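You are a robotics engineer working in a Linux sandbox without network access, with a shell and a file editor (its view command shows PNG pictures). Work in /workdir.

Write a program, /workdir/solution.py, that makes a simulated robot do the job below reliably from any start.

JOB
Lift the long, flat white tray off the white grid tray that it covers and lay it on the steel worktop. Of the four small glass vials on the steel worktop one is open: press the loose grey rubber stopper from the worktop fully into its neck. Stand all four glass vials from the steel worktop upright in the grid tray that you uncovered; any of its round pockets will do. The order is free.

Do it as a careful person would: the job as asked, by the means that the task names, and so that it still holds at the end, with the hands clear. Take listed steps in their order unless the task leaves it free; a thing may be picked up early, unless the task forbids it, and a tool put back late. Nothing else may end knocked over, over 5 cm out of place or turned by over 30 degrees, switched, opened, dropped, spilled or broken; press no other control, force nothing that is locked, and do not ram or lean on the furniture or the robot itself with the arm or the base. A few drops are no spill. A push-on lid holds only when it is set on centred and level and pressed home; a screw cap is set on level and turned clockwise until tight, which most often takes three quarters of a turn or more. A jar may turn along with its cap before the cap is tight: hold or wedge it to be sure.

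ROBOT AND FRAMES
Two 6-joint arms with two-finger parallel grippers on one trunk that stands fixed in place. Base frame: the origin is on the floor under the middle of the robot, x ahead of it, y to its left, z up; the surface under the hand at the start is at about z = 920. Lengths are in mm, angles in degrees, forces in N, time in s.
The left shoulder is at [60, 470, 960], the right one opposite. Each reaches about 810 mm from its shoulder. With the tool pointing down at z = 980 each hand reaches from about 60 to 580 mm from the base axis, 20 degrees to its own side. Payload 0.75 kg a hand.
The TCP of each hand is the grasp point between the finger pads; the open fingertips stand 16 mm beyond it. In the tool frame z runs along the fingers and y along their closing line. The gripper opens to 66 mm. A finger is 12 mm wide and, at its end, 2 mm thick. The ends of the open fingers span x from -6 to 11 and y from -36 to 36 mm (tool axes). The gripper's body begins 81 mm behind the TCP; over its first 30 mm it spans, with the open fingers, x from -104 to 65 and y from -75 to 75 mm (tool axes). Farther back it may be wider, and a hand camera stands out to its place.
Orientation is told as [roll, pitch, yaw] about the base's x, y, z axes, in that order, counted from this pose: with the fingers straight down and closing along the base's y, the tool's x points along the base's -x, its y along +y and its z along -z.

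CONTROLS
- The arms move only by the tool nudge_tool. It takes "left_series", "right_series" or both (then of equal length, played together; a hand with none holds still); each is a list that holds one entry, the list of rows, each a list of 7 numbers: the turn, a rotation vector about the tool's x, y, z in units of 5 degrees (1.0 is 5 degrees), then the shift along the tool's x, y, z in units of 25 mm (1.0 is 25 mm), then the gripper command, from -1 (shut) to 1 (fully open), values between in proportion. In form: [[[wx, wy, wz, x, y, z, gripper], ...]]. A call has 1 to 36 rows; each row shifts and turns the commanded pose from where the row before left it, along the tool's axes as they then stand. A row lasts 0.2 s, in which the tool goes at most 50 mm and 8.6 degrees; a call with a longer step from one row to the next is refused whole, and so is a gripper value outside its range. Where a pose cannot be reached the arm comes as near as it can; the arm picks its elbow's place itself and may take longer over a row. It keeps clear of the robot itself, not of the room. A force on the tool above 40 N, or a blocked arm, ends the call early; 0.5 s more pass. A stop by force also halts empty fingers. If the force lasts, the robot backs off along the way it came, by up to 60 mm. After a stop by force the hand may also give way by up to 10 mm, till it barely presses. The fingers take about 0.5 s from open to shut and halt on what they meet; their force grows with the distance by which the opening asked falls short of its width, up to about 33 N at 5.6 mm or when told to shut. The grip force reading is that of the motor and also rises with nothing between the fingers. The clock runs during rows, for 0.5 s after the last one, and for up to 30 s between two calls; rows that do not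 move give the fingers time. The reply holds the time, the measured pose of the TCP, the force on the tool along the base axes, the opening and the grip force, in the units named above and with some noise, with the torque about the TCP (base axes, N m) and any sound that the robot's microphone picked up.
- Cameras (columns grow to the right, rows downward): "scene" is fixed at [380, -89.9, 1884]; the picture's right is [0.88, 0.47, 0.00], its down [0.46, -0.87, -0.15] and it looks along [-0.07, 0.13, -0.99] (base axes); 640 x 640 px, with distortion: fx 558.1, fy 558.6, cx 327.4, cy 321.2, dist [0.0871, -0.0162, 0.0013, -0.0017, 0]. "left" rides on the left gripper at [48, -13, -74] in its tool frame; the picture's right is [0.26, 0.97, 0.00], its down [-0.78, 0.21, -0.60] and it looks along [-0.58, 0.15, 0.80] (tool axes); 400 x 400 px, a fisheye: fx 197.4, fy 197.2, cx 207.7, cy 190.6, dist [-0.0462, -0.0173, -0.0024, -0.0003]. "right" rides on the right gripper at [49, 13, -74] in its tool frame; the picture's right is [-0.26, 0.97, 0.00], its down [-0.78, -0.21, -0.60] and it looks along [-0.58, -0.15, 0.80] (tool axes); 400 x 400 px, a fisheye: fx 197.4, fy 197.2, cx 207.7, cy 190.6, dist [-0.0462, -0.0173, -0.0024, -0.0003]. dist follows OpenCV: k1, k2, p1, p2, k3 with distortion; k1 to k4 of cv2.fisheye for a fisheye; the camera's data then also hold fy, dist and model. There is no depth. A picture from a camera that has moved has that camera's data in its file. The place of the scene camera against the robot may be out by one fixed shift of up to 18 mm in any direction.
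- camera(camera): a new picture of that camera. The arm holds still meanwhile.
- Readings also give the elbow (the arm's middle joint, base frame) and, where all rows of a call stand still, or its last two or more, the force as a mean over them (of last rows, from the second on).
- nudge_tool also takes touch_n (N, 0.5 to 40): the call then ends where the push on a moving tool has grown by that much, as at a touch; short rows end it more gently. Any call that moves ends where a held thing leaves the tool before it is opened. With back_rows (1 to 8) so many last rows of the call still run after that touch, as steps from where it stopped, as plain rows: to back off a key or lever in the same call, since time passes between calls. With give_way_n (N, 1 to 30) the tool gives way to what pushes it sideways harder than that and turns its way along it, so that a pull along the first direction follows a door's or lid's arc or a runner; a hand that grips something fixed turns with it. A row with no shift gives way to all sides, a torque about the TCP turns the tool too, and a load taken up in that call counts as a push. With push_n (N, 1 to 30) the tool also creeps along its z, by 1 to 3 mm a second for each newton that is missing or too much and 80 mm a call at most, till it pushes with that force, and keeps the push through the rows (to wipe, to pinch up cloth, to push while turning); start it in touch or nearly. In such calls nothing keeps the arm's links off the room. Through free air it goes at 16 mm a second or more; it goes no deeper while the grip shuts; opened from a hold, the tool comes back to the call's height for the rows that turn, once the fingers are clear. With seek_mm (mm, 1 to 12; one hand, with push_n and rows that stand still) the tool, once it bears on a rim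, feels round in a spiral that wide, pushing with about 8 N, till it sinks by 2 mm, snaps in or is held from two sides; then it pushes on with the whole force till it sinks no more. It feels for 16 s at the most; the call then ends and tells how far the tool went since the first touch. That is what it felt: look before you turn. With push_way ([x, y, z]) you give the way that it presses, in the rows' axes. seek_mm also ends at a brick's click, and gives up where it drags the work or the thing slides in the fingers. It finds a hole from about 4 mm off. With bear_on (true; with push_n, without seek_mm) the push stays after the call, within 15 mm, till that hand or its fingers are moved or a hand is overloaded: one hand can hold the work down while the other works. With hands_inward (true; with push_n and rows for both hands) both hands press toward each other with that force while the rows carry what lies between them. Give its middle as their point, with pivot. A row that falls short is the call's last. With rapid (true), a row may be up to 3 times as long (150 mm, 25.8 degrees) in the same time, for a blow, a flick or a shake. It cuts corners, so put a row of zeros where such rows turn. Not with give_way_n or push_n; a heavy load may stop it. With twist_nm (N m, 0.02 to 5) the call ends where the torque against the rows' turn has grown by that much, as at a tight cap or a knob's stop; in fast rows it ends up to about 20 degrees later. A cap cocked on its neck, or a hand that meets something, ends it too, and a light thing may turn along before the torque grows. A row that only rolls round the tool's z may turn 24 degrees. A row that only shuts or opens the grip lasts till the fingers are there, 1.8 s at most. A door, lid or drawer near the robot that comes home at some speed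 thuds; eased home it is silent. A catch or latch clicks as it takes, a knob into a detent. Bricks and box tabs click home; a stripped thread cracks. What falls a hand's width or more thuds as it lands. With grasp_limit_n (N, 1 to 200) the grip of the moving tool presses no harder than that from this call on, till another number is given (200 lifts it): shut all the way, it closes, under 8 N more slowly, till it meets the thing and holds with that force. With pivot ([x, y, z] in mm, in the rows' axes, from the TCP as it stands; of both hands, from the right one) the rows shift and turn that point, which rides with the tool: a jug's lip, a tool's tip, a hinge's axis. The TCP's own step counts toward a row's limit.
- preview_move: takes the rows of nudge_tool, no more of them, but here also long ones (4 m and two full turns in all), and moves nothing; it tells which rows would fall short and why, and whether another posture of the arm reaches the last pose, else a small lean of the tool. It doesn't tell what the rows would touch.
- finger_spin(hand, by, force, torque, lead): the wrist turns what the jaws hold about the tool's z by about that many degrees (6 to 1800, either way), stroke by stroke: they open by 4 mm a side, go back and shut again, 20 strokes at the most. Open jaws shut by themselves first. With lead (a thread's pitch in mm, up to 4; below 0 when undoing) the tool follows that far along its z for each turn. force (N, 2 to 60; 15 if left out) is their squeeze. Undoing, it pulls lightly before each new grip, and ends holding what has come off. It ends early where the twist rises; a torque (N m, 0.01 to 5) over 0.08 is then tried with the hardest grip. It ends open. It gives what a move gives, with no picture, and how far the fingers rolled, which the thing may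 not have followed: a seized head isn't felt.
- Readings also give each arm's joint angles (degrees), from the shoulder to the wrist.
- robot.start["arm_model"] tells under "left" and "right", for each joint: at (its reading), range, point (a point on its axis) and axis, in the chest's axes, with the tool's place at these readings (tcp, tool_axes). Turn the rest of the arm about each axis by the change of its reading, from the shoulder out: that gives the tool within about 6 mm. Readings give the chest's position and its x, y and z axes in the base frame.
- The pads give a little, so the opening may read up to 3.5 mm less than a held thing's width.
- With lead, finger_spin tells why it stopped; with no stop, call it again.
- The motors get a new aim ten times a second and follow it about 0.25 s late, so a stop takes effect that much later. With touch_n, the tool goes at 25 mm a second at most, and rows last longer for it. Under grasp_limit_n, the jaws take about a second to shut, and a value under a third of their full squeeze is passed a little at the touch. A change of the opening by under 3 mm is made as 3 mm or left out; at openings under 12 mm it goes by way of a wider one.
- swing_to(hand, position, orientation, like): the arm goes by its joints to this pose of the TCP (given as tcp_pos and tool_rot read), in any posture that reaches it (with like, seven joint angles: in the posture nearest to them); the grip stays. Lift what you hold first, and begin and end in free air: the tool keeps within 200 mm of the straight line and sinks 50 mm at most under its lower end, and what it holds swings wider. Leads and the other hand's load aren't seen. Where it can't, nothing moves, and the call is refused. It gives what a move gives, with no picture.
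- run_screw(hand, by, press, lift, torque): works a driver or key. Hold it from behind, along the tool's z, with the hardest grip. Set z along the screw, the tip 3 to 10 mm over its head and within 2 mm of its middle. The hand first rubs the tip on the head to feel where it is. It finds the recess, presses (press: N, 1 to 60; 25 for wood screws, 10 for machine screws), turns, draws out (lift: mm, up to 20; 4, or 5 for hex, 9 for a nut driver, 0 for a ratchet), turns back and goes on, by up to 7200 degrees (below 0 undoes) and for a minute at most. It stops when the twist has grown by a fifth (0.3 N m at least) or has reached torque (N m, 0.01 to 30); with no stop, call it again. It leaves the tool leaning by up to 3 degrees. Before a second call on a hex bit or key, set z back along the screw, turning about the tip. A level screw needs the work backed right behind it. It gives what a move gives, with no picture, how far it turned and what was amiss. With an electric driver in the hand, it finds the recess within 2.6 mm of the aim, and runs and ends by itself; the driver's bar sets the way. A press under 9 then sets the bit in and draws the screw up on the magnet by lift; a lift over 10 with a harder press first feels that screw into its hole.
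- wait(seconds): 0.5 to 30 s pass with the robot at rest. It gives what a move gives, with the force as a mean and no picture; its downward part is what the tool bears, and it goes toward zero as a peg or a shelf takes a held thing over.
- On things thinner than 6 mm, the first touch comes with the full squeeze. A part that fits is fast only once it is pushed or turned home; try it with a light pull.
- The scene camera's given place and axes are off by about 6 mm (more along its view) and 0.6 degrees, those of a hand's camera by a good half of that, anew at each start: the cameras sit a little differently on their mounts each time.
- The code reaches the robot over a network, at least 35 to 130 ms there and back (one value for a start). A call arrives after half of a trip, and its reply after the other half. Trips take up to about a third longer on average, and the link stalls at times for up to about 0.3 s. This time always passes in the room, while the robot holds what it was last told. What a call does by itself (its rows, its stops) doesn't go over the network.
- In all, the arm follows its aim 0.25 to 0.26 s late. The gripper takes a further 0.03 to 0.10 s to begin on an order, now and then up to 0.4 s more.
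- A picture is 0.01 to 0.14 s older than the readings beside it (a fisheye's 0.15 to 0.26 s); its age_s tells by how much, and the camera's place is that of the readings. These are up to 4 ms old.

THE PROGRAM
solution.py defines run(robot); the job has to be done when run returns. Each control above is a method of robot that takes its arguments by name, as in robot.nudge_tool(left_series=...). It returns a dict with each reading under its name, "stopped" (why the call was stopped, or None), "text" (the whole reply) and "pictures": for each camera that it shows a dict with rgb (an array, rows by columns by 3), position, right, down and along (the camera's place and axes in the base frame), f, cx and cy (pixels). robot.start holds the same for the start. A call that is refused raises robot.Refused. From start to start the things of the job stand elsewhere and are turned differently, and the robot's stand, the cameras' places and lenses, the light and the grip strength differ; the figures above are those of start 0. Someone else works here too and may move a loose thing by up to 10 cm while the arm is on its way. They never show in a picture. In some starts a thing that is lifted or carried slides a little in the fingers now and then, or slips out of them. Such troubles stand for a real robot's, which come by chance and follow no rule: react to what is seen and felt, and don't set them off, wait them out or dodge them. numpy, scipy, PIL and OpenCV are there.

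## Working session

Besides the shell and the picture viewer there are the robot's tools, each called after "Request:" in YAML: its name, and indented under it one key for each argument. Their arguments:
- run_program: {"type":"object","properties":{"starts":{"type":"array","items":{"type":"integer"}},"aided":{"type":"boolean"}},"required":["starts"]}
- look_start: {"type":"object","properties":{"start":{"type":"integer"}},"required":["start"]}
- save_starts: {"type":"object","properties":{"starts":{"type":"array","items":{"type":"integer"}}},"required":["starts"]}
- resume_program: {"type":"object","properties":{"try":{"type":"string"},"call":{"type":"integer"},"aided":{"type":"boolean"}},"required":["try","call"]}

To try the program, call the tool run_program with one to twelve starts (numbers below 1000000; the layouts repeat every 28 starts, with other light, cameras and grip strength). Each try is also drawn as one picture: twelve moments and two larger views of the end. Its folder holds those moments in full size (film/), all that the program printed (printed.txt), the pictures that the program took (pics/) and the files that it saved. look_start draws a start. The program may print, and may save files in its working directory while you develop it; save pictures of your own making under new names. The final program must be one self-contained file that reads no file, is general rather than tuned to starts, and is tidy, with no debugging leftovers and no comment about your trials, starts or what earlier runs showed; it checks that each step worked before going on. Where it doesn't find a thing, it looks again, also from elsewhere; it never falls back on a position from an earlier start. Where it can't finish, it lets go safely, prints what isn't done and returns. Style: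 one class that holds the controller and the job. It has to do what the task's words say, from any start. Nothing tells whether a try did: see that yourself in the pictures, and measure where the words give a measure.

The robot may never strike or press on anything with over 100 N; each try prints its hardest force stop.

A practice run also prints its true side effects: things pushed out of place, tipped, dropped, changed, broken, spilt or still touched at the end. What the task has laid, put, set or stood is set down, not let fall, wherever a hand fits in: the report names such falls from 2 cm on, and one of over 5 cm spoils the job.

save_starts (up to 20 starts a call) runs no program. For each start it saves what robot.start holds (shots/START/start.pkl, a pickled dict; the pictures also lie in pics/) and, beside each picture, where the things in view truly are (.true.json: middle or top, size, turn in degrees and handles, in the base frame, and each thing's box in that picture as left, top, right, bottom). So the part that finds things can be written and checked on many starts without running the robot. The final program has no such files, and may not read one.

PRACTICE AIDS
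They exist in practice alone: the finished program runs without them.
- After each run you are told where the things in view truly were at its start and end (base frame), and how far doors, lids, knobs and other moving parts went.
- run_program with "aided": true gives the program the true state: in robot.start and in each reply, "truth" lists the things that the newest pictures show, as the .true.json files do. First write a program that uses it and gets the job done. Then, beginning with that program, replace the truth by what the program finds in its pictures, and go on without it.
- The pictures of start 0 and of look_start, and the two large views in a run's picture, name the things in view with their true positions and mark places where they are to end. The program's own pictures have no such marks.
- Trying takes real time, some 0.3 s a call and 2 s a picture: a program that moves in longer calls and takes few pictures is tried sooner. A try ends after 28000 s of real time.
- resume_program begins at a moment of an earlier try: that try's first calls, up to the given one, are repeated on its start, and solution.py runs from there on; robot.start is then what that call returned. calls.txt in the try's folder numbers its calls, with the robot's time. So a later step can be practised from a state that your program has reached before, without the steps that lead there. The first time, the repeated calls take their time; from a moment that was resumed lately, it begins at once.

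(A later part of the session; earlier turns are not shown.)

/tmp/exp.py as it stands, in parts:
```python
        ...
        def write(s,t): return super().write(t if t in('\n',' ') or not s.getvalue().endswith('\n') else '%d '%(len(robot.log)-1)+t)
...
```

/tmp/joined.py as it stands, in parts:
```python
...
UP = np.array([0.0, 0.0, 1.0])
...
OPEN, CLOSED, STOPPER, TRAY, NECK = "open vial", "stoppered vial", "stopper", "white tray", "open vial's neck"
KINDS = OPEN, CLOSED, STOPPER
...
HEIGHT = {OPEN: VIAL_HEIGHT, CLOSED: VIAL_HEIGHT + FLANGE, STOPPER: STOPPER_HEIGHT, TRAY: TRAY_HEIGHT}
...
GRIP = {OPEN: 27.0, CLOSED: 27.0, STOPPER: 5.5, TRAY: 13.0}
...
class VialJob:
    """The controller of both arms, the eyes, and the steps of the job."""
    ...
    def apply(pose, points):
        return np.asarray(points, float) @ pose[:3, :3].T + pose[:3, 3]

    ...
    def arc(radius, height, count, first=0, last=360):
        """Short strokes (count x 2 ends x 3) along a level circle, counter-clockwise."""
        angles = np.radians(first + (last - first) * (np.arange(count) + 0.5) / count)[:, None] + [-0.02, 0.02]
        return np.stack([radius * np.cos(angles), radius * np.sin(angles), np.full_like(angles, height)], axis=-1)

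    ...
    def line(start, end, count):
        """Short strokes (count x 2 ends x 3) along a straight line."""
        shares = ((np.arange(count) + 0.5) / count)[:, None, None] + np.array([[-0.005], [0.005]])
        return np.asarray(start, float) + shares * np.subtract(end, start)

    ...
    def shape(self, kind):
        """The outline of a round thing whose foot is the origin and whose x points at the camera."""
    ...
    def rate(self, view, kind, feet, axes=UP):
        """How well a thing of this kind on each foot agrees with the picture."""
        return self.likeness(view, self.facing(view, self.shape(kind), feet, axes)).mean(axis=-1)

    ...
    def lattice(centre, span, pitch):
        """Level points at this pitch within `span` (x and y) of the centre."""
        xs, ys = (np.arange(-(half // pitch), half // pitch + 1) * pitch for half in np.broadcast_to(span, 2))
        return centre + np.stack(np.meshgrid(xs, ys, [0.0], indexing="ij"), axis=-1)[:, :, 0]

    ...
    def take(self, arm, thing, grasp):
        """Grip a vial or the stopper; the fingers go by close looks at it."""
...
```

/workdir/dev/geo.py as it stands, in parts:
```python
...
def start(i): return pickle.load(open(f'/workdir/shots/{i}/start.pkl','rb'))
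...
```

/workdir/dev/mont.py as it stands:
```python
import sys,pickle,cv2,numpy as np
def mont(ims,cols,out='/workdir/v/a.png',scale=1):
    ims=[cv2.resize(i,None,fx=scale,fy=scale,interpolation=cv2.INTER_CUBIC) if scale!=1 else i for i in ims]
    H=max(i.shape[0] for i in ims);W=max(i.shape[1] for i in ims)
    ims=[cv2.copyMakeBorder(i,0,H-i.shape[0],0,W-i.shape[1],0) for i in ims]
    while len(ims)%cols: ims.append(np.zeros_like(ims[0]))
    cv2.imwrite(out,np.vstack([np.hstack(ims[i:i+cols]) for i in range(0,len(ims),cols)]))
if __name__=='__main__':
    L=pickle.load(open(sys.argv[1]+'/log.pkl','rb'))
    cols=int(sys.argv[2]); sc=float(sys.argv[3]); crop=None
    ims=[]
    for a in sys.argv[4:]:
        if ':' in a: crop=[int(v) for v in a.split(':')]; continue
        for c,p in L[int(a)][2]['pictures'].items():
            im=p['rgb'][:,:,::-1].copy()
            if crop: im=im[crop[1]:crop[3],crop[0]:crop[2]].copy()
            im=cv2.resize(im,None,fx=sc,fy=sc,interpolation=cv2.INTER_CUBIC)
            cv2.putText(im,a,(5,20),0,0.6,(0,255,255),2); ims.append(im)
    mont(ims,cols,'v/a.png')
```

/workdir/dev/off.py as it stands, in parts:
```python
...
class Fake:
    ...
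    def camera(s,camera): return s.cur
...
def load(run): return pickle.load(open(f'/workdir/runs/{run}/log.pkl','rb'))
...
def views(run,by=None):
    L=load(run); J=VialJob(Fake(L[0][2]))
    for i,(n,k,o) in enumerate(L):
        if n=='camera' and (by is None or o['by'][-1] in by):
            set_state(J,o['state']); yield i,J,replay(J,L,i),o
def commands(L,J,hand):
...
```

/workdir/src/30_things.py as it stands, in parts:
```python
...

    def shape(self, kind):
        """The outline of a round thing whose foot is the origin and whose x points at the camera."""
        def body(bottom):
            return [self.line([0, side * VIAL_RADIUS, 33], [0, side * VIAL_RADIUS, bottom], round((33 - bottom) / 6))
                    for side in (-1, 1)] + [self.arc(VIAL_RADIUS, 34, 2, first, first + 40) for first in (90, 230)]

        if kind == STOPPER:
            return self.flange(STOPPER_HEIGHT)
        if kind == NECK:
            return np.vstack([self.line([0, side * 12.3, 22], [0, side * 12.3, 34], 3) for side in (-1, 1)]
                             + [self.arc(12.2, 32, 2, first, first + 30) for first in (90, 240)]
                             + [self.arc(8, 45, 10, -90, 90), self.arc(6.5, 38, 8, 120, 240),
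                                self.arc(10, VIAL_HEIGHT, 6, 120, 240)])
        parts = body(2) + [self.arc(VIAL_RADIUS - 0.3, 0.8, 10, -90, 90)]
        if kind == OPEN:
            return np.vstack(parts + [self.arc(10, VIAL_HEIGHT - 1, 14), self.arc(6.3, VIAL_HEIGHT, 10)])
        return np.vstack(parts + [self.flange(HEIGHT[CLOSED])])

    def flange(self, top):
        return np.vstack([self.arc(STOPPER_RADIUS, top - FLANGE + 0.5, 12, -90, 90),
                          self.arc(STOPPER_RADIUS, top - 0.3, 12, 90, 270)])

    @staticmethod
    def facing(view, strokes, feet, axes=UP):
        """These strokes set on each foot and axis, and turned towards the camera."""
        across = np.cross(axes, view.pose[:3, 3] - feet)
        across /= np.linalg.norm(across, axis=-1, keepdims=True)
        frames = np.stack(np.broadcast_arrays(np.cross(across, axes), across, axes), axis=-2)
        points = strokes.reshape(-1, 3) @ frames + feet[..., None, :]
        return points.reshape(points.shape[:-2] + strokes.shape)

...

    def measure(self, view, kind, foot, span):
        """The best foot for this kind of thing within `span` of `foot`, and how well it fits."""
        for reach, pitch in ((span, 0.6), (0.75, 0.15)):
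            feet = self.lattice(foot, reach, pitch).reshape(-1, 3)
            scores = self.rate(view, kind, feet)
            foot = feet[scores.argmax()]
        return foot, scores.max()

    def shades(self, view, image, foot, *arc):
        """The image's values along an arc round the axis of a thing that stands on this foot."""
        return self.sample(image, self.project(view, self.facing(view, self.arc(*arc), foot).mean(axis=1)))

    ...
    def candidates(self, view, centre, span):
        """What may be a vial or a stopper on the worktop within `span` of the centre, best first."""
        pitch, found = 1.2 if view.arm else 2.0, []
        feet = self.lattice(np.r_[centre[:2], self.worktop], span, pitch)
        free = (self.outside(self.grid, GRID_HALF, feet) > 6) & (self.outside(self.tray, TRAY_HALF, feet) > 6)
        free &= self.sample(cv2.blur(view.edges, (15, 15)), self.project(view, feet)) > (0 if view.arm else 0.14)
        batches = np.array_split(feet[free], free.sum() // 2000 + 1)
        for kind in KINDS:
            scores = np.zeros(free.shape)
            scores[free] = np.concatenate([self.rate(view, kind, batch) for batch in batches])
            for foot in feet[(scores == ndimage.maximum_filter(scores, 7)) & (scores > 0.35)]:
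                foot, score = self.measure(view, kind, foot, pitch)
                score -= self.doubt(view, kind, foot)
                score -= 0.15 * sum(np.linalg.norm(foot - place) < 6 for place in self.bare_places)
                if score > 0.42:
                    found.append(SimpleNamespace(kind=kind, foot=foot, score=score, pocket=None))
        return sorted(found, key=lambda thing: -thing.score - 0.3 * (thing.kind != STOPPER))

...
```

View /workdir/v/a.png

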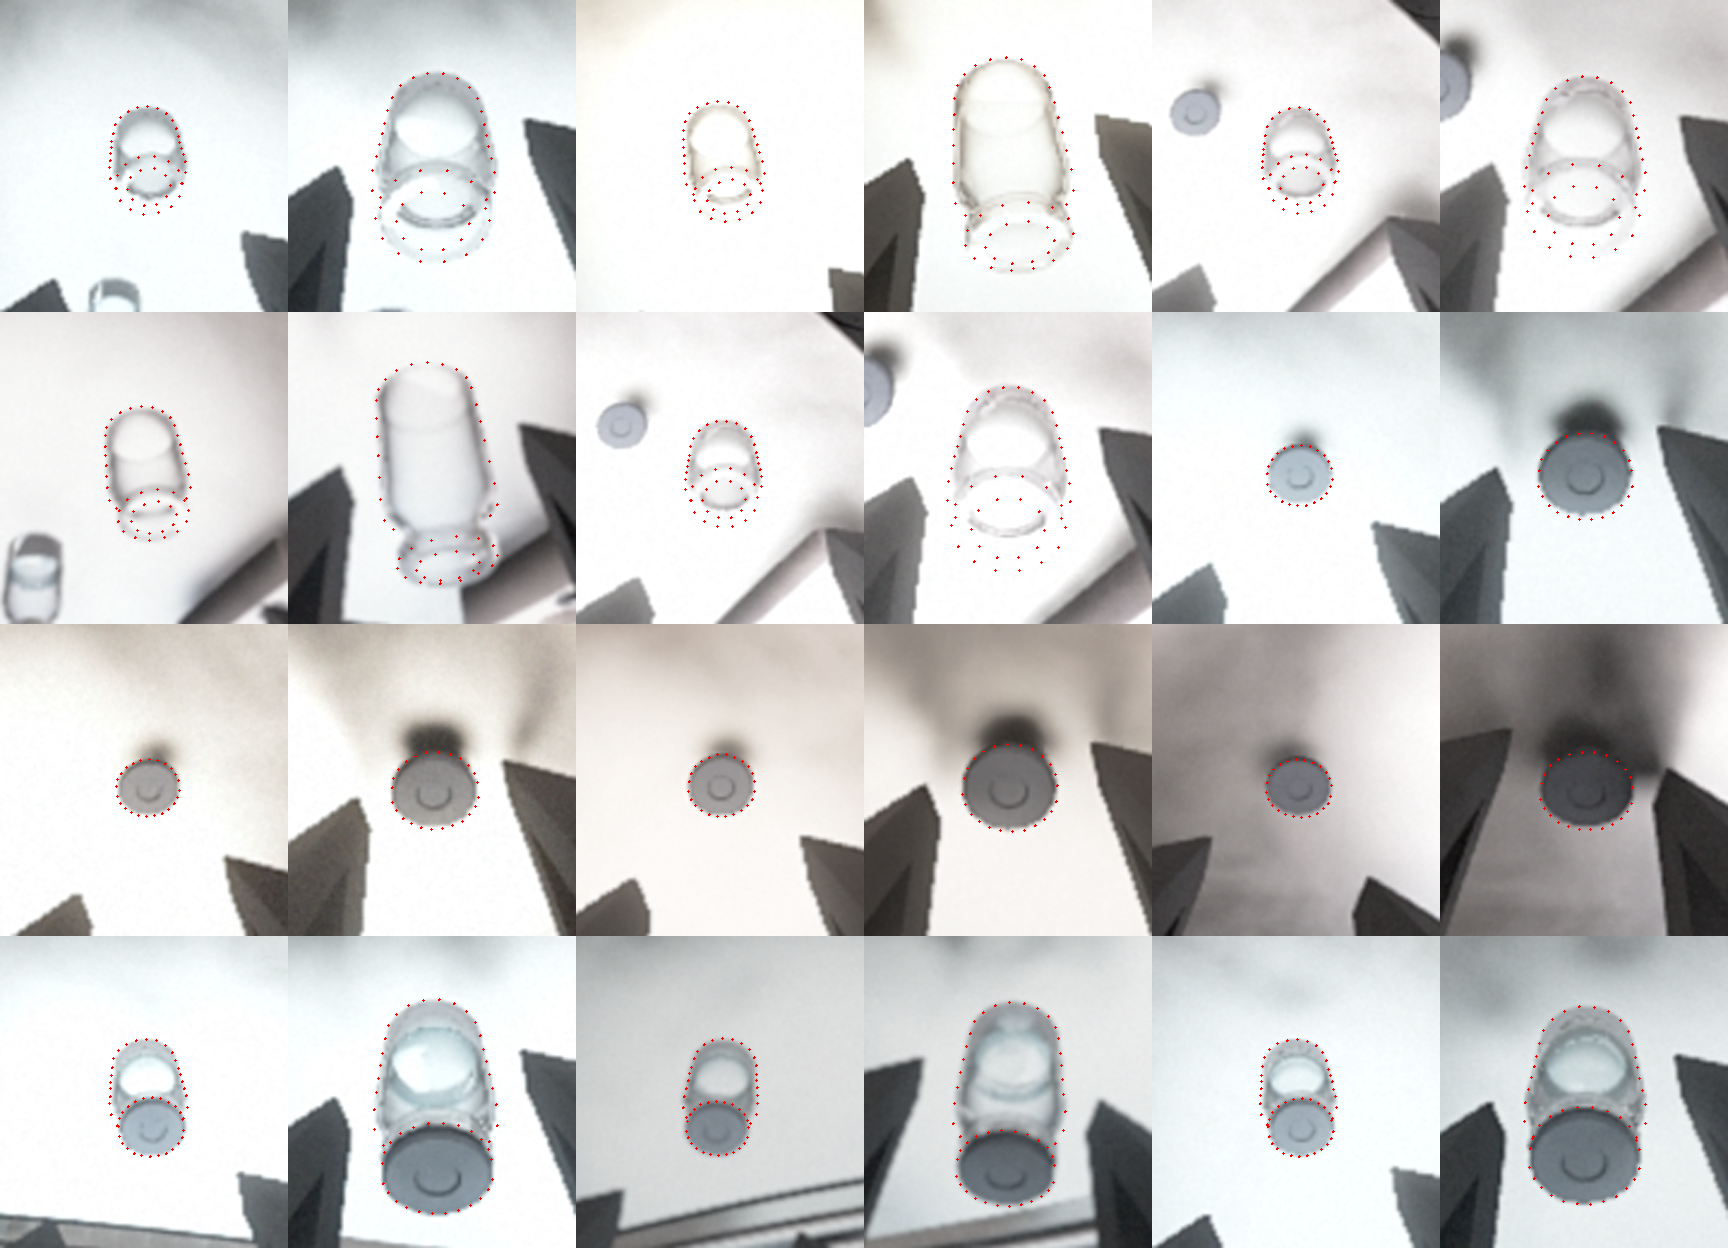

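```bash
cd /workdir && cat > /tmp/a.py <<'E'
exec(open('/workdir/dev/off.py').read())
J=VialJob(Fake(start(0))); D=pickle.load(open('/tmp/take.pkl','rb'))
A=J.arc; Ln=J.line
def sides(r,z0,z1,n): return [Ln([0,s*r,z0],[0,s*r,z1],n) for s in(-1,1)]
old={k:J.shape(k) for k in KINDS}
def fl(t,ring): return [A(9.5,t-2.5,12,-90,90),A(9.3,t-.5,12,90,270)]+([A(4.25,t,4,110,250)] if ring else [])
SH={'old':old,
 'n1':{OPEN:np.vstack(sides(12.3,2,31,6)+[A(12.2,1,12,-90,90),A(8,45,8,-90,90),A(6.5,38,6,120,240),A(10,48,6,120,240)]),
       CLOSED:np.vstack(sides(12.3,2,31,6)+[A(12.2,1,12,-90,90)]+fl(51,0)),STOPPER:np.vstack(fl(10,0))},
 'n2':{OPEN:np.vstack(sides(12.2,2,31,6)+[A(12.1,1,14,-90,90),A(10,44,8,-90,90),A(10,47.5,8,100,260)]),
       CLOSED:np.vstack(sides(12.2,2,31,6)+[A(12.1,1,12,-90,90)]+fl(51,1)),STOPPER:np.vstack(fl(10,1))},
 'n3':{OPEN:np.vstack(sides(12.1,2,31,6)+[A(12.,1,14,-90,90)]),
       CLOSED:np.vstack(sides(12.1,2,31,6)+[A(12.,1,12,-90,90)]+fl(51,1)),STOPPER:np.vstack([A(9.2,7.7,12,-90,90),A(9.2,9.5,12,90,270),A(4.25,10,4,110,250)])}}
def joint(views,kind,foot,span,zs,prior=0.):
    z0=foot[2]
    for reach,pitch,dz in ((span,0.6,zs),(0.6,0.2,0.6 if zs else 0)):
        feet=(J.lattice(foot,reach,pitch).reshape(-1,1,3)+np.outer(np.arange(-dz,dz+.01,pitch),UP)).reshape(-1,3)
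        s=np.mean([J.rate(v,kind,feet) for v in views],axis=0)-prior*(feet[:,2]-z0)**2; foot=feet[s.argmax()]
    return foot,s.max()
for sh in SH:
  J.shape=lambda k:SH[sh][k]
  for name,(a,zs,pr) in dict(two2d=(1,0,0),all3d=(0,2.4,0),all_p=(0,2.4,.02),two_p=(1,2.4,.02),third_p=(2,2.4,.02)).items():
    E={k:[] for k in KINDS}
    for d in D:
        k=d['kind']; L=d['looks']; f=d['feet'][2]; c=d['closed']; ax=c.tool[2,:3]; ahead=np.cross([0,1,0],ax)
        e,s=joint(L[a:],k,f,3,zs,pr); err=J.apply(np.linalg.inv(c.tool),e+(24 if k!=STOPPER else 5)*UP)-d['true']; E[k].append((err@ahead,err@ax,s))
    print(sh,name.ljust(8),' | '.join('x %5.2f±%.2f max%.1f z %5.2f±%.2f s%.2f'%(np.mean(v,0)[0],np.std(v,0)[0],np.abs(v).max(0)[0],np.mean(v,0)[1],np.std(v,0)[1],np.min(v,0)[2]) for v in E.values()))
E
python3 /tmp/a.py
```

```text
old two2d    x  0.25±0.66 max1.6 z  0.01±0.63 s0.37 | x  0.11±0.78 max1.7 z -0.36±1.00 s0.61 | x  0.58±0.71 max2.1 z -0.76±0.80 s0.72
old all3d    x  0.82±0.67 max2.0 z -2.19±1.24 s0.38 | x  0.38±0.60 max1.5 z -0.72±0.96 s0.65 | x  2.00±0.93 max3.9 z -3.06±1.20 s0.77
old all_p    x  0.15±0.44 max1.0 z -0.16±0.65 s0.36 | x  0.17±0.53 max1.3 z -0.47±0.94 s0.65 | x  0.64±0.74 max2.3 z -0.96±0.72 s0.75
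old two_p    x  0.27±0.58 max1.6 z -0.19±0.52 s0.38 | x  0.32±0.67 max1.9 z -0.54±0.90 s0.63 | x  0.77±0.75 max2.4 z -1.06±0.82 s0.73
old third_p  x -0.05±0.58 max1.0 z -0.01±0.73 s0.36 | x  0.23±0.57 max1.6 z -0.51±0.86 s0.60 | x  0.86±0.65 max2.3 z -1.10±0.91 s0.73
n1 two2d    x  0.02±0.61 max1.6 z  0.01±0.63 s0.57 | x  0.27±0.77 max1.8 z -0.36±1.00 s0.64 | x  0.80±0.72 max2.4 z -0.76±0.80 s0.75
n1 all3d    x  0.39±0.74 max2.1 z -0.61±1.01 s0.61 | x -0.08±0.69 max1.5 z  0.13±0.98 s0.70 | x  1.66±1.11 max3.9 z -2.23±1.64 s0.77
n1 all_p    x  0.13±0.57 max1.5 z -0.14±0.65 s0.60 | x  0.15±0.57 max1.3 z -0.26±0.92 s0.69 | x  0.88±0.68 max2.4 z -0.90±0.78 s0.77
n1 two_p    x  0.11±0.65 max1.6 z -0.14±0.69 s0.57 | x  0.16±0.71 max1.9 z -0.26±0.95 s0.67 | x  0.90±0.86 max2.8 z -0.93±0.80 s0.75
n1 third_p  x -0.13±0.55 max1.1 z -0.03±0.69 s0.56 | x  0.01±0.67 max1.6 z -0.15±1.00 s0.66 | x  0.81±0.68 max2.3 z -0.90±0.91 s0.76
n2 two2d    x -0.06±0.59 max1.4 z  0.01±0.63 s0.59 | x  0.37±0.77 max1.9 z -0.36±1.00 s0.61 | x  0.68±0.71 max2.2 z -0.76±0.80 s0.72
n2 all3d    x  0.17±0.73 max1.5 z -0.23±1.24 s0.59 | x -0.20±0.71 max1.5 z  0.33±1.00 s0.68 | x  1.77±1.02 max3.9 z -2.53±1.40 s0.76
n2 all_p    x  0.03±0.57 max1.4 z -0.05±0.61 s0.59 | x  0.13±0.60 max1.3 z -0.16±1.00 s0.67 | x  0.72±0.73 max2.3 z -0.90±0.78 s0.76
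n2 two_p    x -0.04±0.63 max1.5 z  0.01±0.61 s0.59 | x  0.21±0.77 max1.8 z -0.17±1.03 s0.65 | x  0.79±0.72 max2.4 z -0.96±0.89 s0.72
n2 third_p  x -0.21±0.59 max1.1 z  0.10±0.68 s0.58 | x -0.07±0.80 max1.9 z -0.05±0.99 s0.63 | x  0.69±0.65 max2.1 z -0.93±0.98 s0.71
n3 two2d    x -0.17±0.60 max1.4 z  0.01±0.63 s0.78 | x  0.31±0.77 max1.9 z -0.36±1.00 s0.61 | x  0.58±0.83 max2.4 z -0.76±0.80 s0.74
n3 all3d    x  0.04±0.77 max1.7 z -0.47±1.03 s0.80 | x -0.33±0.67 max1.5 z  0.49±0.93 s0.68 | x  0.89±0.87 max2.6 z -1.26±1.23 s0.77
n3 all_p    x -0.14±0.60 max1.4 z -0.01±0.59 s0.80 | x  0.04±0.63 max1.5 z -0.07±0.98 s0.67 | x  0.66±0.81 max2.4 z -0.86±0.80 s0.77
n3 two_p    x -0.19±0.62 max1.4 z  0.01±0.61 s0.78 | x  0.06±0.78 max2.1 z -0.07±1.00 s0.64 | x  0.58±0.83 max2.4 z -0.80±0.83 s0.74
n3 third_p  x -0.42±0.48 max1.0 z  0.15±0.65 s0.84 | x -0.10±0.75 max2.0 z -0.02±0.95 s0.63 | x  0.50±0.68 max1.8 z -0.90±0.92 s0.75
```

```bash
cd /workdir && python3 - <<'E'
p='src/30_things.py'; s=open(p).read()
a=s.index('    def shape(self, kind)'); b=s.index('    @staticmethod\n    def facing(')
s=s[:a]+'''    def shape(self, kind):
        """The outline of a round thing whose foot is the origin and whose x points at the camera."""
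        def sides(bottom, count):
            return [self.line([0, y, bottom], [0, y, 31], count) for y in (-12.2, 12.2)]

        def near(radius, height, count):
            return [self.arc(radius, height, count, -90, 90)]

        def far(radius, height, count, span=90):
            return [self.arc(radius, height, count, 180 - span, 180 + span)]

        if kind == NECK:
            return np.vstack(sides(22, 4) + near(8, 45, 10) + far(6.5, 38, 8, 60) + far(10, 48, 6, 60))
        parts = [] if kind == STOPPER else sides(2, 6) + near(12.1, 1, 13)
        if kind == OPEN:
            return np.vstack(parts + near(10, 44, 8) + far(10, 47.5, 8) + far(6.3, 48, 4))
        top = HEIGHT[kind]
        return np.vstack(parts + near(9.4, top - 2.4, 12) + far(9.25, top - 0.5, 12) + far(4.25, top, 3, 70))

'''+s[b:]
a=s.index('    def measure('); b=s.index('    def shades(')
s=s[:a]+'''    def measure(self, views, kind, foot, span):
        """The foot within `span` of `foot` that fits these pictures best, and how well the last one fits.

        Several pictures also tell its height.
        """
        level, rise = foot[2], 2.4 * (len(views) > 1)
        for reach, pitch in ((span, 0.6), (0.6, 0.2)):
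            heights = np.arange(-rise, rise + 0.01, pitch)[:, None, None] * UP
            feet = (self.lattice(foot, reach + 0.01, pitch).reshape(-1, 3) + heights).reshape(-1, 3)
            scores = [self.rate(view, kind, feet) for view in views]
            best = np.argmax(np.mean(scores, axis=0) - 0.02 * (feet[:, 2] - level) ** 2)
            foot, rise = feet[best], rise / 4
        return foot, scores[-1][best]

'''+s[b:]
s=s.replace("self.measure(view, kind, foot, pitch)","self.measure([view], kind, foot, pitch)")
open(p,'w').write(s)
E
export OMP_NUM_THREADS=1; python3 dev/t_find.py 0 > /tmp/o0 & 
cat > /tmp/a.py <<'E'
exec(open('/workdir/dev/off.py').read())
J=VialJob(Fake(start(0))); D=pickle.load(open('/tmp/take.pkl','rb'))
def inhand(v,k,foot,ax):
    ahead=np.cross([0,1,0],ax); piv=foot+ax*GRIP[k]; best=None
    c=np.zeros(3)
    for span,step in (((6,9,36),(1,1,4)),((1,1,4),(.33,.33,1.33))):
        g=np.stack(np.meshgrid(*[np.arange(-a,a+.01,b) for a,b in zip(span,step)],indexing='ij'),-1).reshape(-1,3)+c
        t=np.radians(g[:,2:]); axes=np.cos(t)*ax+np.sin(t)*ahead
        feet=piv+g[:,:1]*ahead+g[:,1:2]*ax-GRIP[k]*axes
        s=J.rate(v,k,J.apply(v.tool,feet),axes@v.tool[:3,:3].T); i=s.argmax(); c=g[i]
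    return c,s[i],J.rate(v,k,J.apply(v.tool,foot),v.tool[:3,:3]@ax),(feet[i]-foot)@np.c_[ahead,ax]
for d in sorted(D,key=lambda d:(d['kind'],-d['closed'].tool[2,0])):
    k=d['kind']; c=d['closed']; f=d['feet'][2]; e,s=J.measure(d['looks'],k,f,3); foot=J.apply(np.linalg.inv(c.tool),e); foot[1]=0; ax=c.tool[2,:3]
    o=[inhand(v,k,foot,ax) for v in (c,d['over'])]
    print(d['run'][4:].ljust(8),k[:9].ljust(9),'%3.0f'%np.degrees(np.arcsin(-c.tool[2,0])),*['| %5.1f %5.1f %5.1f  s %.2f nom %.2f foot %4.1f %4.1f'%(*a,b,n,*ft) for a,b,n,ft in o])
    if d['run']=='026_start8' and -c.tool[2,0]>.6:
        for i,JJ,v,o in views(d['run'],['insert']):
            if 235<i<295: print(i,inhand(v,k,foot,ax))
E
python3 /tmp/a.py; wait; cat /tmp/o0
```

```text
start5   open vial  -0 |  -2.7  -4.0  -8.0  s 0.47 nom 0.39 foot  1.1 -3.7 |   3.0  -3.7   4.0  s 0.43 nom 0.40 foot  1.1 -3.6
start5   open vial  -0 |  -0.7  -7.0  -5.3  s 0.52 nom 0.43 foot  1.8 -6.9 |   2.3  -9.3  14.7  s 0.54 nom 0.38 foot -4.5 -8.5
start10  open vial   0 |  -0.7   1.7  -0.0  s 0.59 nom 0.56 foot -0.7  1.7 |   0.3  -5.3  10.7  s 0.54 nom 0.32 foot -4.7 -4.9
start12  open vial   0 |  -0.0  -0.3   1.3  s 0.55 nom 0.55 foot -0.6 -0.3 |   2.0  -8.0  16.0  s 0.54 nom 0.40 foot -5.4 -7.0
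start19  open vial   1 |   0.7  -1.3   2.7  s 0.59 nom 0.54 foot -0.6 -1.3 |  -0.0  -0.3  12.0  s 0.51 nom 0.37 foot -5.6  0.2
start14  open vial  14 |   4.7  -5.0   8.0  s 0.43 nom 0.34 foot  0.9 -4.7 |   7.0   0.7  25.3  s 0.49 nom 0.28 foot -4.6  3.3
start14  open vial  15 |   3.3  -2.0   9.3  s 0.49 nom 0.43 foot -1.1 -1.7 |   2.0   1.3   5.3  s 0.50 nom 0.32 foot -0.5  1.4
start8   open vial  25 |  -0.3   0.7  -0.0  s 0.65 nom 0.59 foot -0.3  0.7 |   4.0  -0.3   9.3  s 0.53 nom 0.31 foot -0.4  0.0
start8   open vial  25 |  -0.7   0.3  -0.0  s 0.60 nom 0.60 foot -0.7  0.3 |   4.7  -1.3   9.3  s 0.53 nom 0.39 foot  0.3 -1.0
start5   stopper    -0 |   4.7  -7.7 -10.7  s 0.53 nom 0.44 foot  5.7 -7.6 |  -0.0   0.3   2.7  s 0.50 nom 0.49 foot -0.3  0.3
start10  stopper    -0 |   3.3  -5.0  -6.7  s 0.54 nom 0.52 foot  4.0 -5.0 |  -0.0   0.3   4.0  s 0.57 nom 0.52 foot -0.4  0.3
start19  stopper     0 |   3.7  -6.3  -6.7  s 0.56 nom 0.48 foot  4.3 -6.3 |   2.7  -4.7 -13.3  s 0.55 nom 0.46 foot  3.9 -4.5
start12  stopper     5 |  -0.7  -2.0   4.0  s 0.51 nom 0.19 foot -1.1 -2.0 |  -1.7  -0.7   4.0  s 0.57 nom 0.26 foot -2.1 -0.7
start8   stopper    10 |   0.3   0.3  -8.0  s 0.43 nom 0.40 foot  1.1  0.4 |   1.7  -1.0  -6.7  s 0.61 nom 0.56 foot  2.3 -1.0
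start14  stopper    20 |   6.3  -5.0   4.0  s 0.55 nom 0.46 foot  5.9 -5.0 |   6.0  -0.3 -13.3  s 0.53 nom 0.36 foot  7.2 -0.2
start10  stoppered  -0 |  -0.7   1.3  -0.0  s 0.66 nom 0.64 foot -0.7  1.3 |  -4.3   3.0   6.7  s 0.59 nom 0.51 foot -7.5  3.2
start12  stoppered  -0 |   0.3  -1.0   1.3  s 0.64 nom 0.63 foot -0.3 -1.0 |  -2.3  -0.0   6.7  s 0.61 nom 0.53 foot -5.5  0.2
start8   stoppered   0 |   0.3  -1.0   1.3  s 0.71 nom 0.69 foot -0.3 -1.0 |   1.0  -0.7  -0.0  s 0.63 nom 0.53 foot  1.0 -0.7
start5   stoppered   0 |   0.3   0.0   1.3  s 0.68 nom 0.61 foot -0.3  0.0 |   4.3  -2.7  -4.0  s 0.59 nom 0.45 foot  6.2 -2.6
start5   stoppered   0 |  -0.3   0.7   1.3  s 0.68 nom 0.63 foot -1.0  0.7 |  -4.0   2.3   8.0  s 0.64 nom 0.53 foot -7.8  2.6
start10  stoppered   5 |  -0.0   0.7   1.3  s 0.69 nom 0.61 foot -0.6  0.7 |   1.3  -7.3  17.3  s 0.50 nom 0.37 foot -6.7 -6.1
start5   stoppered  10 |  -0.0   1.3  -0.0  s 0.71 nom 0.56 foot -0.0  1.3 |   0.3   1.0  -0.0  s 0.58 nom 0.39 foot  0.3  1.0
start10  stoppered  10 |  -0.0   0.0   1.3  s 0.77 nom 0.74 foot -0.6  0.0 |  -3.0  -0.0  12.0  s 0.64 nom 0.54 foot -8.6  0.6
start5   stoppered  10 |  -1.3   2.3  -0.0  s 0.73 nom 0.66 foot -1.3  2.3 |  -0.0   0.7  -0.0  s 0.58 nom 0.50 foot -0.0  0.7
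start19  stoppered  15 |  -1.0   1.0  -0.0  s 0.66 nom 0.63 foot -1.0  1.0 |   2.7  -1.7   4.0  s 0.65 nom 0.56 foot  0.8 -1.6
start19  stoppered  15 |   0.3   1.0  -0.0  s 0.72 nom 0.46 foot  0.3  1.0 |   2.0  -0.0  -1.3  s 0.73 nom 0.43 foot  2.6 -0.0
start12  stoppered  15 |  -0.3  -0.0  -0.0  s 0.73 nom 0.71 foot -0.3 -0.0 |   2.0  -0.0  -4.0  s 0.68 nom 0.59 foot  3.9  0.1
start5   stoppered  20 |  -0.3   1.0  -0.0  s 0.78 nom 0.70 foot -0.3  1.0 |   1.0  -0.0  -0.0  s 0.66 nom 0.49 foot  1.0 -0.0
start14  stoppered  20 |  -0.0   0.3  -0.0  s 0.72 nom 0.69 foot -0.0  0.3 |   0.0   0.3  -1.3  s 0.70 nom 0.64 foot  0.6  0.3
start14  stoppered  20 |   0.3  -0.3   4.0  s 0.70 nom 0.62 foot -1.6 -0.3 |  -0.3   0.3  -0.0  s 0.68 nom 0.67 foot -0.3  0.3
start19  stoppered  25 |  -1.3   0.7  -0.0  s 0.80 nom 0.78 foot -1.3  0.7 |  -3.7  -0.3  12.0  s 0.67 nom 0.47 foot -9.3  0.2
start12  stoppered  25 |  -1.0   1.0  -1.3  s 0.82 nom 0.79 foot -0.4  1.0 |  -1.0   1.0  -1.3  s 0.62 nom 0.55 foot -0.4  1.0
start5   stoppered  25 |   0.3   0.7  -0.0  s 0.81 nom 0.69 foot  0.3  0.7 |   5.3  -9.3  29.3  s 0.63 nom 0.43 foot -7.9 -5.9
start8   stoppered  25 |  -0.0  -0.0  -0.0  s 0.68 nom 0.68 foot -0.0 -0.0 |  -0.0  -0.0  -0.0  s 0.66 nom 0.67 foot -0.0 -0.0
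start14  stoppered  29 |   0.3   0.3  -1.3  s 0.63 nom 0.58 foot  1.0  0.3 |   0.3  -0.0  -0.0  s 0.66 nom 0.61 foot  0.3 -0.0
start14  stoppered  30 |   5.3  -1.0   9.3  s 0.59 nom 0.47 foot  0.9 -0.7 |  -3.3  -5.7  22.7  s 0.57 nom 0.42 foot -13.7 -3.6
start14  stoppered  30 |   0.3   0.7  -2.7  s 0.79 nom 0.68 foot  1.6  0.7 |   3.0  -0.3   9.3  s 0.64 nom 0.53 foot -1.4  0.0
start8   stoppered  35 |  -1.0   0.3  -1.3  s 0.73 nom 0.72 foot -0.4  0.3 |  -4.0  -3.3  24.0  s 0.68 nom 0.56 foot -15.0 -1.0
start8   stoppered  40 |   2.0  -2.0   9.3  s 0.57 nom 0.48 foot -2.4 -1.7 |  -6.0  -2.0  17.3  s 0.62 nom 0.50 foot -14.0 -0.8
240 (array([ 6.32,  0.99,  7.99]), np.float64(0.645047552730929), np.float64(0.44614849522419403), array([ 2.57,  1.25]))
249 (array([-0.67,  2.32,  7.99]), np.float64(0.5806592112568535), np.float64(0.3983421874328895), array([-4.42,  2.58]))
263 (array([ 5.98, -5.67, 21.32]), np.float64(0.5453404913839317), np.float64(0.2724236011841578), array([-3.84, -3.82]))
276 (array([-1.67,  2.32,  9.32]), np.float64(0.650900562139147), np.float64(0.3267411271436563), array([-6.04,  2.68]))
290 (array([ 1.32,  1.66,  9.32]), np.float64(0.5540234148556176), np.float64(0.30730105446580336), array([-3.05,  2.02]))
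1.7533501828158344
open vial 41 [ 0.62  0.68  0.78] false 0 []
stoppered vial 143 [ 0.65  0.76  0.84] false 0 []
stopper 42 [ 0.7   0.74  0.81] false 13 [ 0.58  0.55  0.51  0.5   0.5   0.49]
```

```bash
cd /workdir && cat > /tmp/a.py <<'E'
exec(open('/workdir/dev/off.py').read())
L=load('026_start8'); J=VialJob(Fake(L[0][2]))
for i,k,o,q,c in commands(L,J,'left'):
    if 195<i<205 or 216<i<222 or 233<i<262: print(i,'z %.1f'%o['left_tcp_pos'][2],np.round(o['left_tcp_pos'][:2],1),'lag',c-q,'F',o['left_wrist_force'])
E
python3 /tmp/a.py
```

```text
196 z 998.9 [ 506.7  233.2] lag [ 0.06 -1.48 -0.37  0.02  0.01  0.05] F [9.5, -4.2, 1.9]
197 z 998.8 [ 506.4  232.7] lag [ 0.1  -1.47 -0.41 -0.08  0.04  0.12] F [3.1, -1.9, -0.2]
198 z 985.4 [ 508.2  231.8] lag [ 0.08 -0.25 -0.38  0.    0.34  0.09] F [1.6, -0.6, 4.5]
199 z 981.9 [ 507.8  231.9] lag [ 0.07 -0.38 -0.32 -0.01  0.11  0.08] F [-9.4, 4.8, -1.9]
202 z 976.5 [ 507.8  231.9] lag [ 0.07 -0.41 -0.27 -0.02  0.01  0.09] F [-13.3, 6.8, -2.9]
203 z 975.5 [ 507.9  232. ] lag [ 0.09 -0.32 -0.29 -0.02  0.03  0.1 ] F [0.1, -0.5, 3.5]
204 z 975.3 [ 508.1  231.9] lag [ 0.09 -0.29 -0.22 -0.02  0.02  0.1 ] F [-0.7, 0.2, 3.7]
217 z 991.6 [ 360.1 -139.6] lag [ 0.08 -1.37 -0.36 -0.11 -0.16  0.21] F [-4.0, 9.1, -3.2]
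218 z 991.5 [ 359.9 -139.5] lag [ 0.08 -1.31 -0.49 -0.15 -0.27  0.16] F [-3.7, 7.0, -3.2]
219 z 995.3 [ 360.4 -140.4] lag [ 0.08 -1.32  0.08 -0.11 -0.63  0.2 ] F [-7.2, 15.2, -4.8]
220 z 954.4 [ 360.7 -142.3] lag [ 0.   -0.8   0.17  0.02 -0.38 -0.08] F [-11.5, 22.6, -3.8]
234 z 988.6 [ 495.   108.8] lag [-0.12 -1.55 -0.12  0.28 -0.38 -0.18] F [-1.6, 2.4, -3.6]
235 z 989.4 [ 496.3  109. ] lag [-0.07 -1.52 -0.19  0.23 -0.11  0.03] F [-0.8, 1.4, -4.0]
236 z 980.7 [ 496.2  108.6] lag [ 0.01  0.27 -0.12 -0.41 -0.29  0.64] F [-5.2, 2.7, 6.5]
237 z 979.6 [ 498.   107.5] lag [-0.12  0.82 -0.05  0.47  0.34 -0.67] F [-5.3, 6.0, 8.6]
238 z 978.3 [ 500.1  106.3] lag [ 0.04  1.09  0.38 -0.16  0.49 -0.1 ] F [-9.4, 7.2, 8.0]
241 z 978.9 [ 498.2  107.4] lag [ 0.04 -2.51  0.33 -0.34 -0.21  0.28] F [16.8, -15.4, 1.1]
242 z 985.9 [ 497.1  108.5] lag [ 0.05 -2.47 -0.02 -0.36 -0.1   0.32] F [10.7, -9.5, -4.2]
243 z 984.1 [ 494.8  110.7] lag [ 0.02 -2.43  0.09 -0.27 -0.44  0.18] F [9.9, -8.2, -3.0]
244 z 985.3 [ 495.2  110.8] lag [ 0.02 -2.29 -0.01 -0.09 -0.27  0.02] F [9.8, -8.9, -1.2]
245 z 980.9 [ 495.3  110.6] lag [ 0.02  0.29 -0.05 -0.13 -0.2   0.21] F [-10.9, 10.7, 4.3]
246 z 979.9 [ 496.2  108.9] lag [-0.09  0.84  0.14  0.07  0.13  0.03] F [-6.9, 6.9, 10.3]
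247 z 979.7 [ 497.   108.1] lag [-0.03  1.43  0.33 -0.31  0.21  0.24] F [-7.2, 6.2, 11.8]
250 z 980.1 [ 495.7  109.4] lag [ 0.01 -2.51  0.37 -0.41 -0.49  0.51] F [11.0, -11.1, -0.5]
251 z 984.0 [ 495.2  110.1] lag [ 0.04 -2.83  0.27 -0.45 -0.58  0.56] F [9.0, -7.5, -2.5]
252 z 987.8 [ 495.8  111.2] lag [ 0.04 -2.84  0.24  0.18 -0.56 -0.26] F [9.7, -6.2, -3.6]
253 z 993.1 [ 495.5  107.3] lag [-0.16 -2.42 -0.02  0.18 -0.19 -0.15] F [6.5, -6.1, -3.6]
254 z 994.1 [ 496.6  108. ] lag [-0.05 -2.36  0.01 -0.34 -0.33  0.16] F [6.0, -5.1, -5.2]
255 z 994.5 [ 497.6  108.8] lag [ 0.05 -2.32 -0.07 -0.45 -0.27  0.44] F [12.1, -11.0, -1.3]
256 z 995.3 [ 498.1  109.3] lag [ 0.05 -2.25 -0.06 -0.08 -0.37  0.35] F [3.5, -2.4, -3.0]
257 z 996.3 [ 498.2  108.7] lag [ 0.02 -2.21 -0.01  0.14 -0.37 -0.2 ] F [4.5, -1.9, -3.7]
258 z 978.7 [ 498.6  107.2] lag [-0.1   0.03  0.03  0.29 -0.29 -0.41] F [-4.6, 4.3, 5.2]
259 z 977.9 [ 500.4  106. ] lag [-0.07  0.33  0.35  0.27 -0.04 -0.37] F [-10.5, 9.5, 4.7]
260 z 977.3 [ 501.2  105.3] lag [-0.13  0.72  0.49  0.59  0.11 -0.85] F [-5.9, 6.6, 7.4]
261 z 976.4 [ 502.   105.4] lag [ 0.02  1.13  0.45  0.11  0.38 -0.25] F [-4.8, 1.9, 10.3]
```

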